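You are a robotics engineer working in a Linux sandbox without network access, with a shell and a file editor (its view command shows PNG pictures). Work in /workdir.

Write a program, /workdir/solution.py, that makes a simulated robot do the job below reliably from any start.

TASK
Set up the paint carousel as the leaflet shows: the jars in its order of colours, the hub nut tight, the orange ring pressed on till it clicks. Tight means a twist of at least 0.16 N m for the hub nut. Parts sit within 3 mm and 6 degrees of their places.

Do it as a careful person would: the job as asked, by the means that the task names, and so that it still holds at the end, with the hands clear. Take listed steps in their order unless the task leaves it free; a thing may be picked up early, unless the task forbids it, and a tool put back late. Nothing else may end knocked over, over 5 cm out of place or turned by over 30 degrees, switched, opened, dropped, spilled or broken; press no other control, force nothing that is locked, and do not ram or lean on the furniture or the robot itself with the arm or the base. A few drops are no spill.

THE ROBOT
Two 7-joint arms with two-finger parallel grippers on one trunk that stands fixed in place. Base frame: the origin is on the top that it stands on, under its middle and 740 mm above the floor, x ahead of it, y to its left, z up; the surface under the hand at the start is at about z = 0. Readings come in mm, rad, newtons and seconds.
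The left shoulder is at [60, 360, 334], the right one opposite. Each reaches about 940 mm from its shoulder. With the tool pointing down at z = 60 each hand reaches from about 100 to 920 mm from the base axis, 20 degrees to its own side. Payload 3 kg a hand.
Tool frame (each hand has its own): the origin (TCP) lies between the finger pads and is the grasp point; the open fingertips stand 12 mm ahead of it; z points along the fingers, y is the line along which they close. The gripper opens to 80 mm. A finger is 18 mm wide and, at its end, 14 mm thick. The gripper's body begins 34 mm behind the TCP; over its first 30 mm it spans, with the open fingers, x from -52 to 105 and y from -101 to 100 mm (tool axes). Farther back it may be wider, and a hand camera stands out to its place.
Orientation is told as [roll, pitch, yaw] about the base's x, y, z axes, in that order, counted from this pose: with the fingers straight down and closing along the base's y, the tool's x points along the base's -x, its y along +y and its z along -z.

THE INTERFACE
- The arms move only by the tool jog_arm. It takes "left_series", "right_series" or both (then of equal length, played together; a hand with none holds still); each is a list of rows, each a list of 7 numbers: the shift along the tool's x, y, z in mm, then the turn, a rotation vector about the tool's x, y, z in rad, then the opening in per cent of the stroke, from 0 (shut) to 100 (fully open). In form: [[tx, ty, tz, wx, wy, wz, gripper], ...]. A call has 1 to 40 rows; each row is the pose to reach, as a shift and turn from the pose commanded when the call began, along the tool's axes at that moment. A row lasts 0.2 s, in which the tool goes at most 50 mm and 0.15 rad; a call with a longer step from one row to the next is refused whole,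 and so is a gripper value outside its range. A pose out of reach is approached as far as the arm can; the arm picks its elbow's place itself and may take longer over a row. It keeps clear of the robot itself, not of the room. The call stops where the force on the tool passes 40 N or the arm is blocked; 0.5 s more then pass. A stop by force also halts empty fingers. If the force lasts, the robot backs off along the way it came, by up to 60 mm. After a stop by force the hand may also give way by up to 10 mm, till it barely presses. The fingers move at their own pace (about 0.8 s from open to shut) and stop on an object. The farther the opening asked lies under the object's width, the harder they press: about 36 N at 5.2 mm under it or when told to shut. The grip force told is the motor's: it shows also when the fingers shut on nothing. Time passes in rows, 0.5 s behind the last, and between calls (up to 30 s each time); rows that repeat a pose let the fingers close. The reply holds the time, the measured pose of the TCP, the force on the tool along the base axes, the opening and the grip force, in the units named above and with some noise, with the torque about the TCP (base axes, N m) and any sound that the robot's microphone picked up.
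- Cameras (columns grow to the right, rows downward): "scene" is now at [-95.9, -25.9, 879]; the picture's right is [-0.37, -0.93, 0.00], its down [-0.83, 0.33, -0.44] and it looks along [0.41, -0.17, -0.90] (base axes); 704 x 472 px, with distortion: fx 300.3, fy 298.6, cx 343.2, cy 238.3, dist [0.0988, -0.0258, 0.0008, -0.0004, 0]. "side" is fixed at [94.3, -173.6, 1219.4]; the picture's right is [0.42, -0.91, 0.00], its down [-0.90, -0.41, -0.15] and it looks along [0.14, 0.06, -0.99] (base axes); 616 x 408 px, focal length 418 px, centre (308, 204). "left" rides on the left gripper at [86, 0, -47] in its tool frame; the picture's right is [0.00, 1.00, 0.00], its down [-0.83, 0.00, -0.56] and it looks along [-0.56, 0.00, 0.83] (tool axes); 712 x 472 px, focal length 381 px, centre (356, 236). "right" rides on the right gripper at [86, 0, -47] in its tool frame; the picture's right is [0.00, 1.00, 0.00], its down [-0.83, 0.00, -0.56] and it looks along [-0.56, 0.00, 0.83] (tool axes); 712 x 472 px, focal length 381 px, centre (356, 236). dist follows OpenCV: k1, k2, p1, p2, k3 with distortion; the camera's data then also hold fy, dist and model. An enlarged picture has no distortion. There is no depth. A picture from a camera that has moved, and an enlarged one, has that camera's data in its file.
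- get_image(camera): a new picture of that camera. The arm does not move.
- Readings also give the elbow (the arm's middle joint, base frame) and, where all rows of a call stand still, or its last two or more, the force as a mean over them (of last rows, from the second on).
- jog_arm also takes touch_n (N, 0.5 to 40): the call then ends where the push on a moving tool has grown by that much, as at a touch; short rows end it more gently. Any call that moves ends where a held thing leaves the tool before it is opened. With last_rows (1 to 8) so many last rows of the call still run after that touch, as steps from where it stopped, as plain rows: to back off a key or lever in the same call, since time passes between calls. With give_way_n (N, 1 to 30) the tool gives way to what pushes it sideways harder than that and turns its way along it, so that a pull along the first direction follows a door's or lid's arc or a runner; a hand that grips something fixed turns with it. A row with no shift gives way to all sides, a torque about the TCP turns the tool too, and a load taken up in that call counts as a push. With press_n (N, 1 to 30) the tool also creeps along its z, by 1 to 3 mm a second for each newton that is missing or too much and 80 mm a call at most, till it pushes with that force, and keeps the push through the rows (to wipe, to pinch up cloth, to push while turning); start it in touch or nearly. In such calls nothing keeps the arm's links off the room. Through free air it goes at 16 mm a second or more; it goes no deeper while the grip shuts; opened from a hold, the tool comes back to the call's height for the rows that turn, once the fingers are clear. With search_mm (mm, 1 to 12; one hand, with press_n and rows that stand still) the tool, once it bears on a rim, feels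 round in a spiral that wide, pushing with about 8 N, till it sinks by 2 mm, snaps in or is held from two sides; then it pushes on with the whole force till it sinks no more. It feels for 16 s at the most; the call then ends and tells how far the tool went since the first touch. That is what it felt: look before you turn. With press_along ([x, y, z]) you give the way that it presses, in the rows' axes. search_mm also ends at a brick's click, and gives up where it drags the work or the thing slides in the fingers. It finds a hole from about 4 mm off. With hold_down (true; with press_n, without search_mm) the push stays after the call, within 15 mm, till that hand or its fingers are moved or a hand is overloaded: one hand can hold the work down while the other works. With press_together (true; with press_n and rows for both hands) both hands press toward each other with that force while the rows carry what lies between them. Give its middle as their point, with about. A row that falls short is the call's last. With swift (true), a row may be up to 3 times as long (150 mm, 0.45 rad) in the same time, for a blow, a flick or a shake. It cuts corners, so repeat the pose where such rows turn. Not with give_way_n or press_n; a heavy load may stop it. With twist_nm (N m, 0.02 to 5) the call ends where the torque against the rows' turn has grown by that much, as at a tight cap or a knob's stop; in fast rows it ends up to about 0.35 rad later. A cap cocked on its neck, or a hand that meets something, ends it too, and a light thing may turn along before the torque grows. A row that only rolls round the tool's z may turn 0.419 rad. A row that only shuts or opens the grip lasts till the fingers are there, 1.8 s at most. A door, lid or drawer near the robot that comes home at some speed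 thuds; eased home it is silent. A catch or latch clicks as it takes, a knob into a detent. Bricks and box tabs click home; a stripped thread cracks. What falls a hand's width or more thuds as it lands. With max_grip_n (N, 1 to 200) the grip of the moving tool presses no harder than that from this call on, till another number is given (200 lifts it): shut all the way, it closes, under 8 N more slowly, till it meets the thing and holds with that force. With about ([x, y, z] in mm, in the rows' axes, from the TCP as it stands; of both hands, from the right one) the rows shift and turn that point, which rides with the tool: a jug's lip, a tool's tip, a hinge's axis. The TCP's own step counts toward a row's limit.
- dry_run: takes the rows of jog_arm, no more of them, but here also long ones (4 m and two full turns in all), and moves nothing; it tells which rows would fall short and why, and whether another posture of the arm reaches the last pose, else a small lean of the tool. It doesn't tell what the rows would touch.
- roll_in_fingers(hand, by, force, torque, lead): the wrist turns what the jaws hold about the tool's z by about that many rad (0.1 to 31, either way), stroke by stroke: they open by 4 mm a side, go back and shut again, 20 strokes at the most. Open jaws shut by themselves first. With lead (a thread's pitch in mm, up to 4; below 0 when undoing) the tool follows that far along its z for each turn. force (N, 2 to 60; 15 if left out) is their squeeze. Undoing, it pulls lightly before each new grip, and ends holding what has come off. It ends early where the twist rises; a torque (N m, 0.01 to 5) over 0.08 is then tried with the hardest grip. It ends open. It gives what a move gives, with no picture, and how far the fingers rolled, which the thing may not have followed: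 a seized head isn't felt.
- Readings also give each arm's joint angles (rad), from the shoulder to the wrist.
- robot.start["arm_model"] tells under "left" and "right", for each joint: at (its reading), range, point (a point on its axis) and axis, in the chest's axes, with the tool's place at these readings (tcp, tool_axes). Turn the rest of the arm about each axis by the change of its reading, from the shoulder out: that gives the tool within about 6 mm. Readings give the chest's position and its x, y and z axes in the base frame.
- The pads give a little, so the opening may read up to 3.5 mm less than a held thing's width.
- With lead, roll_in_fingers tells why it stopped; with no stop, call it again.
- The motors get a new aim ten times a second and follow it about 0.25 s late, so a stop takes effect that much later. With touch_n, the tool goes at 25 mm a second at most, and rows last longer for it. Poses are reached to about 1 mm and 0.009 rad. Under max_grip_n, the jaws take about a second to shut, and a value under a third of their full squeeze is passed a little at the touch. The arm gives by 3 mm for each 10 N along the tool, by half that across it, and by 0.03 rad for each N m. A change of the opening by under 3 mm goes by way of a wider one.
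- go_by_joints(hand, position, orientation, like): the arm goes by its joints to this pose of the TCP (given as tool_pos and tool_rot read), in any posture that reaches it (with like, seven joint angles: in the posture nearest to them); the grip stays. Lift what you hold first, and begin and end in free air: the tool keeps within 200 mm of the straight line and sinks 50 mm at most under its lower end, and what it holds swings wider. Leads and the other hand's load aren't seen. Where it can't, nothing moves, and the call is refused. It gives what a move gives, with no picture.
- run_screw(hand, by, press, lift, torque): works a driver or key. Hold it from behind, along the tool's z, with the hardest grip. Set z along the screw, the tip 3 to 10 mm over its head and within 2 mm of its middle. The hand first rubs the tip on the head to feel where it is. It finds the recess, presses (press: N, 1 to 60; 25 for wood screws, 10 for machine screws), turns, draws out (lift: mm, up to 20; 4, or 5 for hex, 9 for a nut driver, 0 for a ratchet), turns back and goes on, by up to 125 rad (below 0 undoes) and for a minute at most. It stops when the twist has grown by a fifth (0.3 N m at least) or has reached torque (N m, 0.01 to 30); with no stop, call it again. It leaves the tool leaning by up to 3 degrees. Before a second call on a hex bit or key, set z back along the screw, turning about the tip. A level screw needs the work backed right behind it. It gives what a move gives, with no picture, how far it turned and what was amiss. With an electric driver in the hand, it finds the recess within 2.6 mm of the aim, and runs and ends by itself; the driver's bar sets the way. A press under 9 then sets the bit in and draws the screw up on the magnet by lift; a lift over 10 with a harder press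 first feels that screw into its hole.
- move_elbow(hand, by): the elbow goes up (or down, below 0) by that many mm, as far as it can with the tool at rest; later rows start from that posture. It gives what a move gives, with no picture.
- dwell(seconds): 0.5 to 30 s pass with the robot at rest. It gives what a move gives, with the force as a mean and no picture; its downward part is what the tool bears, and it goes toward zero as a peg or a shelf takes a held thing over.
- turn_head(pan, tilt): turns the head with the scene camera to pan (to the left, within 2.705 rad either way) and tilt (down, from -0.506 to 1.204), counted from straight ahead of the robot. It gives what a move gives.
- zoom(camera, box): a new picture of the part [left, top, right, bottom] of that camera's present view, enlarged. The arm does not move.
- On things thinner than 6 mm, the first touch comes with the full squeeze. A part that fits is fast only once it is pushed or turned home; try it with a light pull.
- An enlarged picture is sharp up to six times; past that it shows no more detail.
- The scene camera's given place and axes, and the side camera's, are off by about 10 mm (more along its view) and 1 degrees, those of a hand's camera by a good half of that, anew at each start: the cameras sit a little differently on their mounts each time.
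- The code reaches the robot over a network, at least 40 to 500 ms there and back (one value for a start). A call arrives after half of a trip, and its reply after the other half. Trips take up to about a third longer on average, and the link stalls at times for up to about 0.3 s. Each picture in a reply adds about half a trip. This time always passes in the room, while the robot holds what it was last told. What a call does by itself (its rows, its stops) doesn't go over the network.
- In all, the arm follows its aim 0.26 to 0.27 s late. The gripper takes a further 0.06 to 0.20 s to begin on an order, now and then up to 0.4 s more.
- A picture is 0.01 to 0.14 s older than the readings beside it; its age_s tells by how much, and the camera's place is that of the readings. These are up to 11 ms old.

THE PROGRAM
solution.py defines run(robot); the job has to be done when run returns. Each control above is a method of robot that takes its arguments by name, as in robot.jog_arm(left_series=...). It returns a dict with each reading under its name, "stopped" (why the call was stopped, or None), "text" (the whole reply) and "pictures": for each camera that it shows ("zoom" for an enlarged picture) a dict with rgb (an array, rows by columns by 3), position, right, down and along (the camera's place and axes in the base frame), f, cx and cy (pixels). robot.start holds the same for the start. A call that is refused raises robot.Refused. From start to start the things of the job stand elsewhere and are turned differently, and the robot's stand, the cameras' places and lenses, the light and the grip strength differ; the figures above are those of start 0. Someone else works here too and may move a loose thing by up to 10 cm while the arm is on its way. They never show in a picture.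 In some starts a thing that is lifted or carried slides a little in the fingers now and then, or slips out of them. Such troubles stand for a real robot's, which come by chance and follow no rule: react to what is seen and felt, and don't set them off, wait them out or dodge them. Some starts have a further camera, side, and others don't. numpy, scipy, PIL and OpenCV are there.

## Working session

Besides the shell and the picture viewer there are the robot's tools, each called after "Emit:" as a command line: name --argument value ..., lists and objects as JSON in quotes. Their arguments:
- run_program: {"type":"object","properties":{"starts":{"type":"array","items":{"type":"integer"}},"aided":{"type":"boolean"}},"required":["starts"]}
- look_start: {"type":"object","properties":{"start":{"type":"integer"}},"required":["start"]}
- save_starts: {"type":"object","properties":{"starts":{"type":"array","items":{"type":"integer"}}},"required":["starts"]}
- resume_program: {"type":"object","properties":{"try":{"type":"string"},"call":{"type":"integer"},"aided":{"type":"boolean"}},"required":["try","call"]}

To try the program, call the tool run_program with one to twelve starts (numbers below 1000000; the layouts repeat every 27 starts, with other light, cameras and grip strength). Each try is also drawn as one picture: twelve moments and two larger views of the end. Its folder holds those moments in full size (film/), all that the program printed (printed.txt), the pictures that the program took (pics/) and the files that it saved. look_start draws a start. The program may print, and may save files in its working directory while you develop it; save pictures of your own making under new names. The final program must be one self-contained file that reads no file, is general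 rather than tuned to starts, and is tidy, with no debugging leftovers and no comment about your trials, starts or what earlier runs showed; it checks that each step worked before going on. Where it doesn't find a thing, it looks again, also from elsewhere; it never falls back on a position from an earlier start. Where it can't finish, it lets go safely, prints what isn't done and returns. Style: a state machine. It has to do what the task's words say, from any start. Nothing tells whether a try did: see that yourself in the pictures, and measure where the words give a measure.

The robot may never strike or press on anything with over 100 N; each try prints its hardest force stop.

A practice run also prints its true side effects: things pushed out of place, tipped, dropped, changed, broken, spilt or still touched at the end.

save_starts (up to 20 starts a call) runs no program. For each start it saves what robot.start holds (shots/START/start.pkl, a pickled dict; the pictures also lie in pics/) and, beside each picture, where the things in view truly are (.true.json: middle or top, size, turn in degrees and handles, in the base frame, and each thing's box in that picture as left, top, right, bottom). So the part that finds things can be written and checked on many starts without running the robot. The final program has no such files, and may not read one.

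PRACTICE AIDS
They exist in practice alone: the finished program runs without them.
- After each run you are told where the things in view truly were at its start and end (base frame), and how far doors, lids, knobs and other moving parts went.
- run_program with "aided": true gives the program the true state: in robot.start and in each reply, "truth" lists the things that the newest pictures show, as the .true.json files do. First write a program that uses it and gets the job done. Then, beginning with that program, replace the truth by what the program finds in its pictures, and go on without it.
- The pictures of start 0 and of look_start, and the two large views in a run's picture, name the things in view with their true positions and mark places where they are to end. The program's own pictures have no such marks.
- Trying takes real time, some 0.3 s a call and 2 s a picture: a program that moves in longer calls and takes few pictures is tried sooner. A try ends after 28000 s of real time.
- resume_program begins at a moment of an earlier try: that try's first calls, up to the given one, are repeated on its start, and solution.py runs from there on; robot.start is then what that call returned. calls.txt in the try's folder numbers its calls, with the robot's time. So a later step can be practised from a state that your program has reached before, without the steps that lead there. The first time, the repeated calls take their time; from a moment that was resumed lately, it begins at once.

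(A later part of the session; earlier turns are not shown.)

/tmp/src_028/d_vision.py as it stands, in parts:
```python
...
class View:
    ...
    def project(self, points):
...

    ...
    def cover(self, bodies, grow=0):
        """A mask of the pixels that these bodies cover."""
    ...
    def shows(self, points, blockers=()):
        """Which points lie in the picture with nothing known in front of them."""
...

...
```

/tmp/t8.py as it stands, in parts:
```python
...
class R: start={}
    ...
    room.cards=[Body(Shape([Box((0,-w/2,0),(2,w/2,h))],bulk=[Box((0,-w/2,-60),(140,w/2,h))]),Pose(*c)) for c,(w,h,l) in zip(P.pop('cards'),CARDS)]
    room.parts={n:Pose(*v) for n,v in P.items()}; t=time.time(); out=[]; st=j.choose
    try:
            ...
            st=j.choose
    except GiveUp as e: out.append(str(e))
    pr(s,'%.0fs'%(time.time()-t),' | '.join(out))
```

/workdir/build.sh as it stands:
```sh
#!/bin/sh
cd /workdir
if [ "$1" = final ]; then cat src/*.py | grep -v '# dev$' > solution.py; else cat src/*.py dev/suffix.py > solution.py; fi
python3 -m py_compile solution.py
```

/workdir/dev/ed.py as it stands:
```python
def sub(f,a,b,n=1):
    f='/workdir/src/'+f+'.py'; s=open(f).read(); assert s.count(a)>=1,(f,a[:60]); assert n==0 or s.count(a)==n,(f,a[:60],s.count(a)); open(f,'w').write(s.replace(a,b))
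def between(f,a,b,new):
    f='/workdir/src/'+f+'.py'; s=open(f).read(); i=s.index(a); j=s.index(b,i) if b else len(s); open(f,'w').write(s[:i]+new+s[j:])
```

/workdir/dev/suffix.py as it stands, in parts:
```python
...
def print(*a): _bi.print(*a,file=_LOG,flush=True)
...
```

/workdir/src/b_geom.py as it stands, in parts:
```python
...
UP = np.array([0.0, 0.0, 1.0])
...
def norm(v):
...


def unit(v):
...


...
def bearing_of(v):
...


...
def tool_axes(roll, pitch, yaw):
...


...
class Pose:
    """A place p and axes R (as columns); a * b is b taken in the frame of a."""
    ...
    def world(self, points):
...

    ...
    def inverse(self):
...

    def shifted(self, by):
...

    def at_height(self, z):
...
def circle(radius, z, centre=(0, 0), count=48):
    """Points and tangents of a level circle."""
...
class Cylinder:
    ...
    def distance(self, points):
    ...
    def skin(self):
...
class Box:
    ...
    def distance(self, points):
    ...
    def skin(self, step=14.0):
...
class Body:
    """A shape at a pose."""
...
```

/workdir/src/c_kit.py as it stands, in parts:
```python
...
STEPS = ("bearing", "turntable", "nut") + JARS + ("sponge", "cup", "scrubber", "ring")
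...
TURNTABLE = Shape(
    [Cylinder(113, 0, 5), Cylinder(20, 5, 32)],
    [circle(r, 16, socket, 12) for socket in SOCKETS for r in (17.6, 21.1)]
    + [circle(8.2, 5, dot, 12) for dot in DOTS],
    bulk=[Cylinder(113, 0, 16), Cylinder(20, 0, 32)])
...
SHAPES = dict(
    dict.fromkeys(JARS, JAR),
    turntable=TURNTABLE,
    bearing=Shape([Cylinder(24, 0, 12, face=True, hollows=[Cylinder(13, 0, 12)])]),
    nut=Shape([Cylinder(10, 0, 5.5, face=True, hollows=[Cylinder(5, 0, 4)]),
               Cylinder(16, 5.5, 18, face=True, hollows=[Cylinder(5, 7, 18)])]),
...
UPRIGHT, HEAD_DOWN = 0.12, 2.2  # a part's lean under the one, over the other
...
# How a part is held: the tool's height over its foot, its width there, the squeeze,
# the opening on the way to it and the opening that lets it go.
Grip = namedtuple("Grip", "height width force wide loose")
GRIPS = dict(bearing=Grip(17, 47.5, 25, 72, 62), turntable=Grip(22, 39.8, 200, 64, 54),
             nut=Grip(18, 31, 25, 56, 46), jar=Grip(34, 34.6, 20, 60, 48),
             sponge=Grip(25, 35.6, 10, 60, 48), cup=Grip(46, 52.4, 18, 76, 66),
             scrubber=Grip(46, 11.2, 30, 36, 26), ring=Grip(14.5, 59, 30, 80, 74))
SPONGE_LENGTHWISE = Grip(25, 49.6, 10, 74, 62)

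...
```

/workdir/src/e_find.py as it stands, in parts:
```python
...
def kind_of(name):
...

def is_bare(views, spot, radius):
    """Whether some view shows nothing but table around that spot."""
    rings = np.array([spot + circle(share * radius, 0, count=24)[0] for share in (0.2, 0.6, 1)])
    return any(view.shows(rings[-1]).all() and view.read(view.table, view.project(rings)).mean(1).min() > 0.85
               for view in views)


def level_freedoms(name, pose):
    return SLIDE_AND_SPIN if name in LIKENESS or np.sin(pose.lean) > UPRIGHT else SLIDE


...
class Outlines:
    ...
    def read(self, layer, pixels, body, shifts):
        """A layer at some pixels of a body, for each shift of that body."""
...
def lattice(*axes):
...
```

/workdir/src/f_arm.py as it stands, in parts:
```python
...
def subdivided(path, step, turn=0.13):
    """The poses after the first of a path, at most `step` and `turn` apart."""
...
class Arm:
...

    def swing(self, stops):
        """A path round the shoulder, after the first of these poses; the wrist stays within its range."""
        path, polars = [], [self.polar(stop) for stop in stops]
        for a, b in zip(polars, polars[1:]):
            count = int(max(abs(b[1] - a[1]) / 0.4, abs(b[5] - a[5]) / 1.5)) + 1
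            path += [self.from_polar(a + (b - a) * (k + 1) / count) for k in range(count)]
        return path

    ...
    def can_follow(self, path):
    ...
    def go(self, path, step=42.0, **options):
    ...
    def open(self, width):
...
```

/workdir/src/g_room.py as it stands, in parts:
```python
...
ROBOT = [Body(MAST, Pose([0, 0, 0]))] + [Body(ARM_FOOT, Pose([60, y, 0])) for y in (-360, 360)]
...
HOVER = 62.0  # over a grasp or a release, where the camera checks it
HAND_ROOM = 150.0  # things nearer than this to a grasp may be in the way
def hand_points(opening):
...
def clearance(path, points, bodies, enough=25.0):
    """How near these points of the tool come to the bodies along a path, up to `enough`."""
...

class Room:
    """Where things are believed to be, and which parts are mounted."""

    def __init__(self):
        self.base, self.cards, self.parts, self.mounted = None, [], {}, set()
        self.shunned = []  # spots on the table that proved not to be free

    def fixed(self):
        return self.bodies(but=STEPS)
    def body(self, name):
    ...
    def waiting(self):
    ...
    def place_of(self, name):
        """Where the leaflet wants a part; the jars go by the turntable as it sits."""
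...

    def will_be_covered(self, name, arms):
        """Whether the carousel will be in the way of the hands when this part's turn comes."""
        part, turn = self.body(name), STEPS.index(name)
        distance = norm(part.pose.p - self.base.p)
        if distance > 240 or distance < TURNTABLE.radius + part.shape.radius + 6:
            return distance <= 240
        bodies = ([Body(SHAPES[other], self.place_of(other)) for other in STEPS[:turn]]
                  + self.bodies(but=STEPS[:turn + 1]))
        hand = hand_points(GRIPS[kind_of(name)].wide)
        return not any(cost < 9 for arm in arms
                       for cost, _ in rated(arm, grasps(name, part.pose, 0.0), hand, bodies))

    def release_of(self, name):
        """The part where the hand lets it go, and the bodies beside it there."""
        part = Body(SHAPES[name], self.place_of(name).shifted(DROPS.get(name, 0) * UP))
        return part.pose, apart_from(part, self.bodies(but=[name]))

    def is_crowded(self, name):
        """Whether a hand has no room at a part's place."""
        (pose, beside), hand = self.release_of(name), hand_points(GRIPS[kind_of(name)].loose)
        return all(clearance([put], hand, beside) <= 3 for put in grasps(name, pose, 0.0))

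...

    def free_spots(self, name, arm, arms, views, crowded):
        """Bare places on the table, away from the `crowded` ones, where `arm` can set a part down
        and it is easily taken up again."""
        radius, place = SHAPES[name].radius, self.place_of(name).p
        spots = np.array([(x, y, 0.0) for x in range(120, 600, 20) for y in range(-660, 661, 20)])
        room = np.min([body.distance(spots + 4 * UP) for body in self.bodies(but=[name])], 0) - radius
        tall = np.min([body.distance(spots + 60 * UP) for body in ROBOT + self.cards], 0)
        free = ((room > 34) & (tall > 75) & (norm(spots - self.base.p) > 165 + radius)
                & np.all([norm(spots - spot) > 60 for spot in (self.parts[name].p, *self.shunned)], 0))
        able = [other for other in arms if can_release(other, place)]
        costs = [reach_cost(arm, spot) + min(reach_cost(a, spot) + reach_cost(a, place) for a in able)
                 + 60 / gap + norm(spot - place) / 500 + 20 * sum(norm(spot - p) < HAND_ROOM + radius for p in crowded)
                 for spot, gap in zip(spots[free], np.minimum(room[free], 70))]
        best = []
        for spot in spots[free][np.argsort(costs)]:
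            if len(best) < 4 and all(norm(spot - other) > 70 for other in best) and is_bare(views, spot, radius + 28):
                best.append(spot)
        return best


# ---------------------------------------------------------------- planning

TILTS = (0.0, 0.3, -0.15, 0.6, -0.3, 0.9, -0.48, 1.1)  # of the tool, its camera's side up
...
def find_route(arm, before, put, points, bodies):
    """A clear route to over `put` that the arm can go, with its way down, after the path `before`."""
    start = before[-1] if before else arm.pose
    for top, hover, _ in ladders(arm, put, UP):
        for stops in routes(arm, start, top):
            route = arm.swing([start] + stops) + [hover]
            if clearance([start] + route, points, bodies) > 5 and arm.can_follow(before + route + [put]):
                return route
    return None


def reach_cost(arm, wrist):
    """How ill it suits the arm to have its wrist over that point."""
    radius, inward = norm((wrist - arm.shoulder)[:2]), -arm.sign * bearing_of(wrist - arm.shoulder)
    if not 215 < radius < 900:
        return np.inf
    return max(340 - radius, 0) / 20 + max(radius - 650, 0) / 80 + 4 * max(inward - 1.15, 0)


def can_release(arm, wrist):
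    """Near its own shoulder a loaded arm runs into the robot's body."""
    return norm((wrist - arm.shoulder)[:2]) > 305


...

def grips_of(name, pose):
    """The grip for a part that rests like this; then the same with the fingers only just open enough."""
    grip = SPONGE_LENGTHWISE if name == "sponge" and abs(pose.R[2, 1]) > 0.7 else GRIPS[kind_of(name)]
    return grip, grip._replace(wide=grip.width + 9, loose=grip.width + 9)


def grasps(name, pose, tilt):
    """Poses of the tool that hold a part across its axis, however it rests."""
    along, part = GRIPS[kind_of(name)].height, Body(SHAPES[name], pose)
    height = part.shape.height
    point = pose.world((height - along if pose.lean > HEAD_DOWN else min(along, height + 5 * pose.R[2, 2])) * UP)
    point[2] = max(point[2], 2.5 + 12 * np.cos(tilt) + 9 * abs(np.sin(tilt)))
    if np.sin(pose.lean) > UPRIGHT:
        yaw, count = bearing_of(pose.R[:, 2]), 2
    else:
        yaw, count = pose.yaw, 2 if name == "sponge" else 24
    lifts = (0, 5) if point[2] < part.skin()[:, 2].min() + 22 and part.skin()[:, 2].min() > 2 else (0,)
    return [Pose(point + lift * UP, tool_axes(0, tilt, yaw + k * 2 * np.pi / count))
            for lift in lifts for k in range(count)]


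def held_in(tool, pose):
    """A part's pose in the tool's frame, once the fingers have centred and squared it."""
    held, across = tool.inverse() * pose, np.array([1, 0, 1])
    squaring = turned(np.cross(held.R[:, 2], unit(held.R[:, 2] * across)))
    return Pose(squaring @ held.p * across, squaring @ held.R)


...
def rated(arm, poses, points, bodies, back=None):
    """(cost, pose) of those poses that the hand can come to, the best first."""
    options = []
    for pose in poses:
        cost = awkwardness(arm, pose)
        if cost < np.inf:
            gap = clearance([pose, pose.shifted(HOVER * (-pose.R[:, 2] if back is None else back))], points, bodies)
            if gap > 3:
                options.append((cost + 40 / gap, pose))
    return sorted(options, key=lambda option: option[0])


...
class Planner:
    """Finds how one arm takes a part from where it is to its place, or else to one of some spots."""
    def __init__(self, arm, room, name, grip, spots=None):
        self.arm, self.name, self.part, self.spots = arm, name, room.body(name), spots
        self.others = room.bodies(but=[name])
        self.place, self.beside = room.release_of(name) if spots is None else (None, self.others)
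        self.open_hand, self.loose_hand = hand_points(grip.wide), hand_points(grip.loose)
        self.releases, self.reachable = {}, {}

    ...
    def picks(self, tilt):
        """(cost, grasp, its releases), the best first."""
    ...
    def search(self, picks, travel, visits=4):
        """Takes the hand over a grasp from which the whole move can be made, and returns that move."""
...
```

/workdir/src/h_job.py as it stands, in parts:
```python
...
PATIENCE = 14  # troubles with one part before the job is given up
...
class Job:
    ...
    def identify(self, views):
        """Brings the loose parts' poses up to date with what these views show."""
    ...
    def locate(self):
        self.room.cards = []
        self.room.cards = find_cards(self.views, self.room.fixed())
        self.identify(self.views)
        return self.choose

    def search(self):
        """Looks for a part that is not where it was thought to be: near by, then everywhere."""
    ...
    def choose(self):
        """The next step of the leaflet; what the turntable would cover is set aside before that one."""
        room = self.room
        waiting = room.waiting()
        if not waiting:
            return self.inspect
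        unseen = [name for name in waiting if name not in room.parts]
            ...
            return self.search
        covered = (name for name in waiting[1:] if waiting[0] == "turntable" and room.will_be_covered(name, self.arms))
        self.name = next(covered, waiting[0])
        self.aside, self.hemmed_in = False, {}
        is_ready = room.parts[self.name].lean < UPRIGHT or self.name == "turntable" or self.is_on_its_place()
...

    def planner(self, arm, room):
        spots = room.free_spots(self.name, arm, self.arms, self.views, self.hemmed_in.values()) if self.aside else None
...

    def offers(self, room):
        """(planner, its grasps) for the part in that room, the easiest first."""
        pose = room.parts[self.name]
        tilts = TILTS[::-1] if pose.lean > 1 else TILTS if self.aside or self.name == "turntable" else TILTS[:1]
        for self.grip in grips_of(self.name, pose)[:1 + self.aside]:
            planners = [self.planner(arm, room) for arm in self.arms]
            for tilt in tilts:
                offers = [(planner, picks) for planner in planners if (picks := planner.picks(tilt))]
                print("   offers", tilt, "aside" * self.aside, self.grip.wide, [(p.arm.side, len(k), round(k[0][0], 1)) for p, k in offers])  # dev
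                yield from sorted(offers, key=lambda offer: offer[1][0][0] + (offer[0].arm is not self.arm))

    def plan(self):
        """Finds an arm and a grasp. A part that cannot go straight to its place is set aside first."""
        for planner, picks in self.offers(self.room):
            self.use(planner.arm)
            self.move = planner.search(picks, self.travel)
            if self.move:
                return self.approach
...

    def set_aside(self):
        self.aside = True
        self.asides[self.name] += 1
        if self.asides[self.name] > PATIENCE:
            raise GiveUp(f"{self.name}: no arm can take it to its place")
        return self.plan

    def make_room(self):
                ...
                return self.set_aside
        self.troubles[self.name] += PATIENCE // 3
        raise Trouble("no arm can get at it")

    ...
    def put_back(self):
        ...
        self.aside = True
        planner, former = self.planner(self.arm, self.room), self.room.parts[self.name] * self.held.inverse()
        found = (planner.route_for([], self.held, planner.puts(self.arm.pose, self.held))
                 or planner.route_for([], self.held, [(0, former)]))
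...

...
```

```bash
cd /workdir && python3 - <<'E'
exec(open('dev/ed.py').read())
sub('f_arm','''    def swing(self, stops):''','''    def links(self, pose):
        """The middles of balls that roughly fill the wrist and the forearm, with the tool at that pose."""
        along, knuckle = pose.R[:, 2], pose.world(-210 * UP)
        across = unit(np.cross(along, (self.shoulder - knuckle) * [1, 1, 0]))
        wrist = knuckle + 88 * np.cross(across, along)
        forearm = unit(self.shoulder + 334 * UP - wrist)
        return wrist + np.array([-bulge * self.sign * across + back * forearm
                                 for bulge, back in ((0, 0), (75, 0), (0, 110), (60, 110), (0, 220))])

    def swing(self, stops):''')
sub('g_room','''class Room:''','''def arm_clearance(arm, path, bodies):
    """How near the wrist and the forearm come to the table and the things on it along a path."""
    balls = np.concatenate([arm.links(pose) for pose in path[:1] + subdivided(path, 45.0, 0.3)])
    gaps = [body.distance(balls).min() for body in bodies if body not in ROBOT]
    return min([balls[:, 2].min() + 15, *gaps]) - 58


class Room:''')
sub('g_room','''            gap = clearance([pose, pose.shifted(HOVER * (-pose.R[:, 2] if back is None else back))], points, bodies)
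            if gap > 3:
                options.append((cost + 40 / gap, pose))''','''            path = [pose, pose.shifted(HOVER * (-pose.R[:, 2] if back is None else back))]
            gap = clearance(path, points, bodies)
            if gap > 3 and (gap := min(gap, arm_clearance(arm, path, bodies))) > 3:
                options.append((cost + 40 / gap, pose))''')
sub('g_room','''            if clearance([start] + route, points, bodies) > 5 and arm.can_follow(before + route + [put]):''','''            if (clearance([start] + route, points, bodies) > 5 and arm_clearance(arm, [start] + route, bodies) > 0
                    and arm.can_follow(before + route + [put])):''')
sub('g_room','''    if not 215 < radius < 900:
        return np.inf
    return max(340 - radius, 0) / 20 + max(radius - 650, 0) / 80 +''','''    if not 215 < radius < 795:
        return np.inf
    return max(340 - radius, 0) / 20 + max(radius - 650, 0) / 40 +''')
sub('g_room','''    return norm((wrist - arm.shoulder)[:2]) > 305''','''    return 305 < norm((wrist - arm.shoulder)[:2]) < 795''')

# sponge: two grips
sub('c_kit','''# the opening on the way to it and the opening that lets it go.
Grip = namedtuple("Grip", "height width force wide loose")''','''# the opening on the way to it, the opening that lets it go and the part's axis along which it closes.
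Grip = namedtuple("Grip", "height width force wide loose axis", defaults=[1])''')
sub('c_kit','SPONGE_LENGTHWISE = Grip(25, 49.6, 10, 74, 62)','SPONGE_LENGTHWISE = Grip(25, 49.6, 10, 74, 62, axis=0)')
between('g_room','def grips_of','def held_in','''def grips_of(name, pose):
    """The grips for a part that rests like this; then the same with the fingers only just open enough."""
    grips = [GRIPS[kind_of(name)]]
    if name == "sponge":
        grips = [grip for grip in (*grips, SPONGE_LENGTHWISE) if abs(pose.R[2, grip.axis]) < 0.72]
    return grips + [grip._replace(wide=grip.width + 9, loose=grip.width + 9) for grip in grips]


def grasps(name, grip, pose, tilt):
    """Poses of the tool that hold a part across its axis, however it rests."""
    height, bottom = SHAPES[name].height, Body(SHAPES[name], pose).skin()[:, 2].min()
    along = height - grip.height if pose.lean > HEAD_DOWN else min(grip.height, height + 5 * pose.R[2, 2])
    point = pose.world(along * UP)
    point[2] = max(point[2], 2.5 + 12 * np.cos(tilt) + 9 * abs(np.sin(tilt)))
    if name == "sponge":
        yaw, count = bearing_of(pose.R[:, grip.axis]) - np.pi / 2, 2
    else:
        yaw, count = (bearing_of(pose.R[:, 2]), 2) if np.sin(pose.lean) > UPRIGHT else (pose.yaw, 24)
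    lifts = (0, 5) if 2 < bottom and point[2] < bottom + 22 else (0,)
    return [Pose(point + lift * UP, tool_axes(0, tilt, yaw + k * 2 * np.pi / count))
            for lift in lifts for k in range(count)]


''')
between('g_room','    def will_be_covered','    def release_of','''    def will_be_covered(self, name, arms):
        """Whether the carousel may be in the way of the hands when this part's turn comes."""
        part, grip, turn = self.body(name), GRIPS[kind_of(name)], STEPS.index(name)
        if norm(part.pose.p - self.base.p) < TURNTABLE.radius + part.shape.radius + 6:
            return True
        bodies = [Body(SHAPES[other], self.place_of(other)) for other in STEPS[:turn]] + self.fixed()
        return not any(cost < 9 for arm in arms
                       for cost, _ in rated(arm, grasps(name, grip, part.pose, 0.0), hand_points(grip.wide), bodies))

''')
sub('g_room','''        (pose, beside), hand = self.release_of(name), hand_points(GRIPS[kind_of(name)].loose)
        return all(clearance([put], hand, beside) <= 3 for put in grasps(name, pose, 0.0))''','''        (pose, beside), grip = self.release_of(name), GRIPS[kind_of(name)]
        return all(clearance([put], hand_points(grip.loose), beside) <= 3 for put in grasps(name, grip, pose, 0.0))''')
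sub('g_room','self.arm, self.name, self.part, self.spots = arm, name, room.body(name), spots','self.arm, self.name, self.part, self.grip, self.spots = arm, name, room.body(name), grip, spots')
sub('g_room','''        options = []
        for cost, pick in rated(self.arm, grasps(self.name, self.part.pose, tilt), self.open_hand, self.others):''','''        options, poses = [], grasps(self.name, self.grip, self.part.pose, tilt)
        for cost, pick in rated(self.arm, poses, self.open_hand, self.others):''')
between('h_job','    def offers(self','    def plan(self','''    def offers(self, room):
        """(planner, its grasps) for the part in that room, the easiest first."""
        pose = room.parts[self.name]
        grips = grips_of(self.name, pose) if self.aside else [GRIPS[kind_of(self.name)]]
        tilts = TILTS[::-1] if pose.lean > 1 else TILTS if self.aside or self.name == "turntable" else TILTS[:1]
        spots = {arm: self.spots_for(arm, room) if self.aside else None for arm in self.arms}
        for some in filter(None, (grips[:len(grips) // 2], grips[len(grips) // 2:])):
            planners = [Planner(arm, room, self.name, grip, spots[arm]) for arm in self.arms for grip in some]
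            for tilt in tilts:
                offers = [(planner, picks) for planner in planners if (picks := planner.picks(tilt))]
                print("   offers", tilt, "aside" * self.aside, [(p.arm.side, p.grip.wide, len(k), round(k[0][0], 1)) for p, k in offers])  # dev
                yield from sorted(offers, key=lambda offer: offer[1][0][0] + (offer[0].arm is not self.arm))

''')
between('h_job','    def planner(self','    def offers(self','''    def spots_for(self, arm, room):
        return room.free_spots(self.name, arm, self.arms, self.hemmed_in.values())

''')
sub('h_job','''            self.move = planner.search(picks, self.travel)
''','''            self.grip, self.move = planner.grip, planner.search(picks, self.travel)
''')
sub('h_job','''        planner, former = self.planner(self.arm, self.room), self.room.parts[self.name] * self.held.inverse()
''','''        planner = Planner(self.arm, self.room, self.name, self.grip, self.spots_for(self.arm, self.room))
        former = self.room.parts[self.name] * self.held.inverse()
''')
sub('h_job','''        self.troubles[self.name] += PATIENCE // 3
''','')
sub('h_job','''        self.asides[self.name] += 1
''','''        self.asides[self.name] += 1
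        self.room.shunned.append(self.room.parts[self.name].at_height(0).p)
''')
sub('h_job','''        covered = (name for name in waiting[1:] if waiting[0] == "turntable" and room.will_be_covered(name, self.arms))
''','''        covered = (name for name in waiting[1:]
                   if waiting[0] == "turntable" and self.asides[name] < 4 and room.will_be_covered(name, self.arms))
''')
# bare table
between('e_find','def is_bare','def level_freedoms','''class TableTop:
    """Where some views show the table, or nothing but these loose bodies on it."""

    def __init__(self, views, loose):
        self.layers = {view: np.maximum(view.table, view.cover(loose, 3)) for view in views}

    def is_bare(self, spot, radius):
        rings = np.array([spot + circle(share * radius, 0, count=24)[0] for share in (0.2, 0.6, 1)])
        return any(view.shows(rings[-1]).all() and view.read(layer, view.project(rings)).mean(1).min() > 0.85
                   for view, layer in self.layers.items())


''')
between('g_room','    def free_spots','# ---------------------------------------------------------------- planning','''    def free_spots(self, name, arm, arms, crowded):
        """Bare places on the table, away from the `crowded` ones, where `arm` can set a part down
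        and it is easily taken up again."""
        radius, place = SHAPES[name].radius, self.place_of(name).p
        spots = lattice(range(120, 600, 20), range(-660, 661, 20), [0])
        room = np.min([body.distance(spots + 4 * UP) for body in self.bodies(but=[name])], 0) - radius
        tall = np.min([body.distance(spots + 60 * UP) for body in ROBOT + self.cards], 0)
        free = (room > 34) & (tall > 75) & (norm(spots - self.base.p) > 165 + radius)
        able = [other for other in arms if can_release(other, place)]

        def cost(spot, gap):
            return (reach_cost(arm, spot) + min(reach_cost(a, spot) + reach_cost(a, place) for a in able)
                    + 60 / min(gap, 70) + norm(spot - place) / 500
                    + 20 * sum(norm(spot - other) < HAND_ROOM + radius for other in crowded)
                    + 8 * sum(norm(spot - other) < 60 for other in self.shunned)
                    + 50 * (norm((spot - self.parts[name].p)[:2]) < 60))

        best = []
        for value, k in sorted((cost(spots[k], room[k]), k) for k in np.flatnonzero(free)):
            is_new = len(best) < 5 and all(norm(spots[k] - other) > 70 for other in best)
            if value < np.inf and is_new and self.top.is_bare(spots[k], radius + 36):
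                best.append(spots[k])
        return best


''')
sub('g_room','''        self.shunned = []  # spots on the table that proved not to be free''','''        self.top, self.shunned = None, []  # the table's top, and spots on it that proved awkward''')
sub('h_job','''        self.identify(self.views)
        return self.choose
''','''        self.identify(self.views)
        self.room.top = TableTop(self.views, [self.room.body(name) for name in self.room.parts])
        return self.choose
''')
E
sed -i 's/room.parts={n:Pose(\*v) for n,v in P.items()}; t=time.time()/room.parts={n:Pose(*v) for n,v in P.items()}; room.top=TableTop(V,[room.body(n) for n in room.parts]); t=time.time()/; s/except GiveUp as e/except (GiveUp,Trouble) as e/' /tmp/t8.py; (python3 /tmp/t8.py 27 28 29 30 31 32 > /tmp/o1 2>&1 &); python3 /tmp/t8.py 33 34 35 36 37 38 2>&1 | cut -c1-700; sleep 5; cut -c1-700 /tmp/o1
```

```text
33 42s bearing l t0.0 c10 | nut l t0.0 c5 ->520,20 | orange l t0.0 c4 ->540,420 | pink r t0.0 c3 ->380,200 | sponge r t0.0 c5 ->580,-640 | cup r t0.0 c4 ->380,80 | scrubber l t0.0 c9
34 35s nut r t0.0 c5 ->540,-480 | orange r t0.0 c4 ->240,40 | yellow r t0.3 c13 ->460,-560 | sponge r t0.0 c4 ->580,-600 | ring l t0.0 c9
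35 51s bearing l t0.0 c12 | red l t0.0 c4 ->320,120 | yellow r t-0.1 c7 ->440,220 | sponge r t0.0 c5 ->460,-300 | sponge r t0.0 c4 ->460,-300 | cup l t0.0 c5 ->420,380 | nut l t0.0 c10 | orange r t0.0 c5 ->320,120 | purple r t0.0 c9 | sponge l t0.0 c15
36 28s blue r t0.0 c4 ->520,-640 | grey r t0.0 c3 ->580,-560 | red r t0.0 c10 | yellow r t0.0 c10 | scrubber l t0.0 c10
37 45s bearing l t0.0 c12 | nut l t0.0 c5 ->400,360 | red r t-0.1 c18 ->500,100 | orange l t0.0 c4 ->560,400 | yellow r t0.0 c4 ->460,-280 | pink l t-0.1 c14 ->400,260 | scrubber l t0.0 c3 ->220,20 | green l t0.0 c9 | sponge l t0.0 c12
38 32s nut r t0.0 c5 ->460,-100 | red r t0.0 c5 ->540,-280 | teal l t0.6 c15 ->540,460 | blue l t0.0 c4 ->440,500 | yellow r t0.0 c9 | brown l t0.0 c9 | black l t0.0 c9 | white l t0.0 c3 ->400,-120 | cup r t0.0 c4 ->400,-280 | sponge l t0.0 c15
27 38s bearing l t0.0 c10 | red l t0.3 c14 ->480,400 | purple l t0.0 c3 ->520,320 | white l t0.0 c4 ->580,400 | sponge r t0.0 c4 ->400,160 | sponge l t0.0 c11 | scrubber l t0.0 c12
28 37s bearing r t0.0 c10 | nut r t0.0 c3 ->400,-400 | blue r t0.0 c4 ->500,40 | black r t0.0 c4 ->500,-520 | cup r t-0.1 c8 ->520,120 | white r t0.0 c10 | scrubber l t0.0 c11
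29 34s bearing r t0.0 c12 | pink r t-0.3 c9 ->500,-300 | sponge r t0.0 c4 ->500,-580
30 38s bearing l t0.0 c11 | nut l t0.0 c4 ->460,280 | pink l t0.6 c11 ->560,420 | brown l t0.0 c3 ->460,440 | ring l t0.0 c4 ->400,360 | turntable r t0.0 c9 | blue r t0.0 c9
31 30s bearing l t0.0 c9 | orange r t0.0 c4 ->580,-400 | yellow r t0.3 c14 ->540,-500 | scrubber l t0.3 c9 ->180,40 | red r t0.0 c10
32 39s nut l t0.0 c6 ->480,380 | yellow l t0.0 c4 ->560,320 | grey l t0.0 c4 ->580,440 | cup l t0.0 c3 ->420,440 | sponge r t0.0 c13 | scrubber l t0.0 c11
```

```bash
cd /workdir && ./build.sh && wc -l src/*.py solution.py
```

```text
    16 src/a_head.py
   253 src/b_geom.py
    85 src/c_kit.py
   202 src/d_vision.py
   450 src/e_find.py
   199 src/f_arm.py
   334 src/g_room.py
   602 src/h_job.py
  2189 solution.py
  4330 total
```

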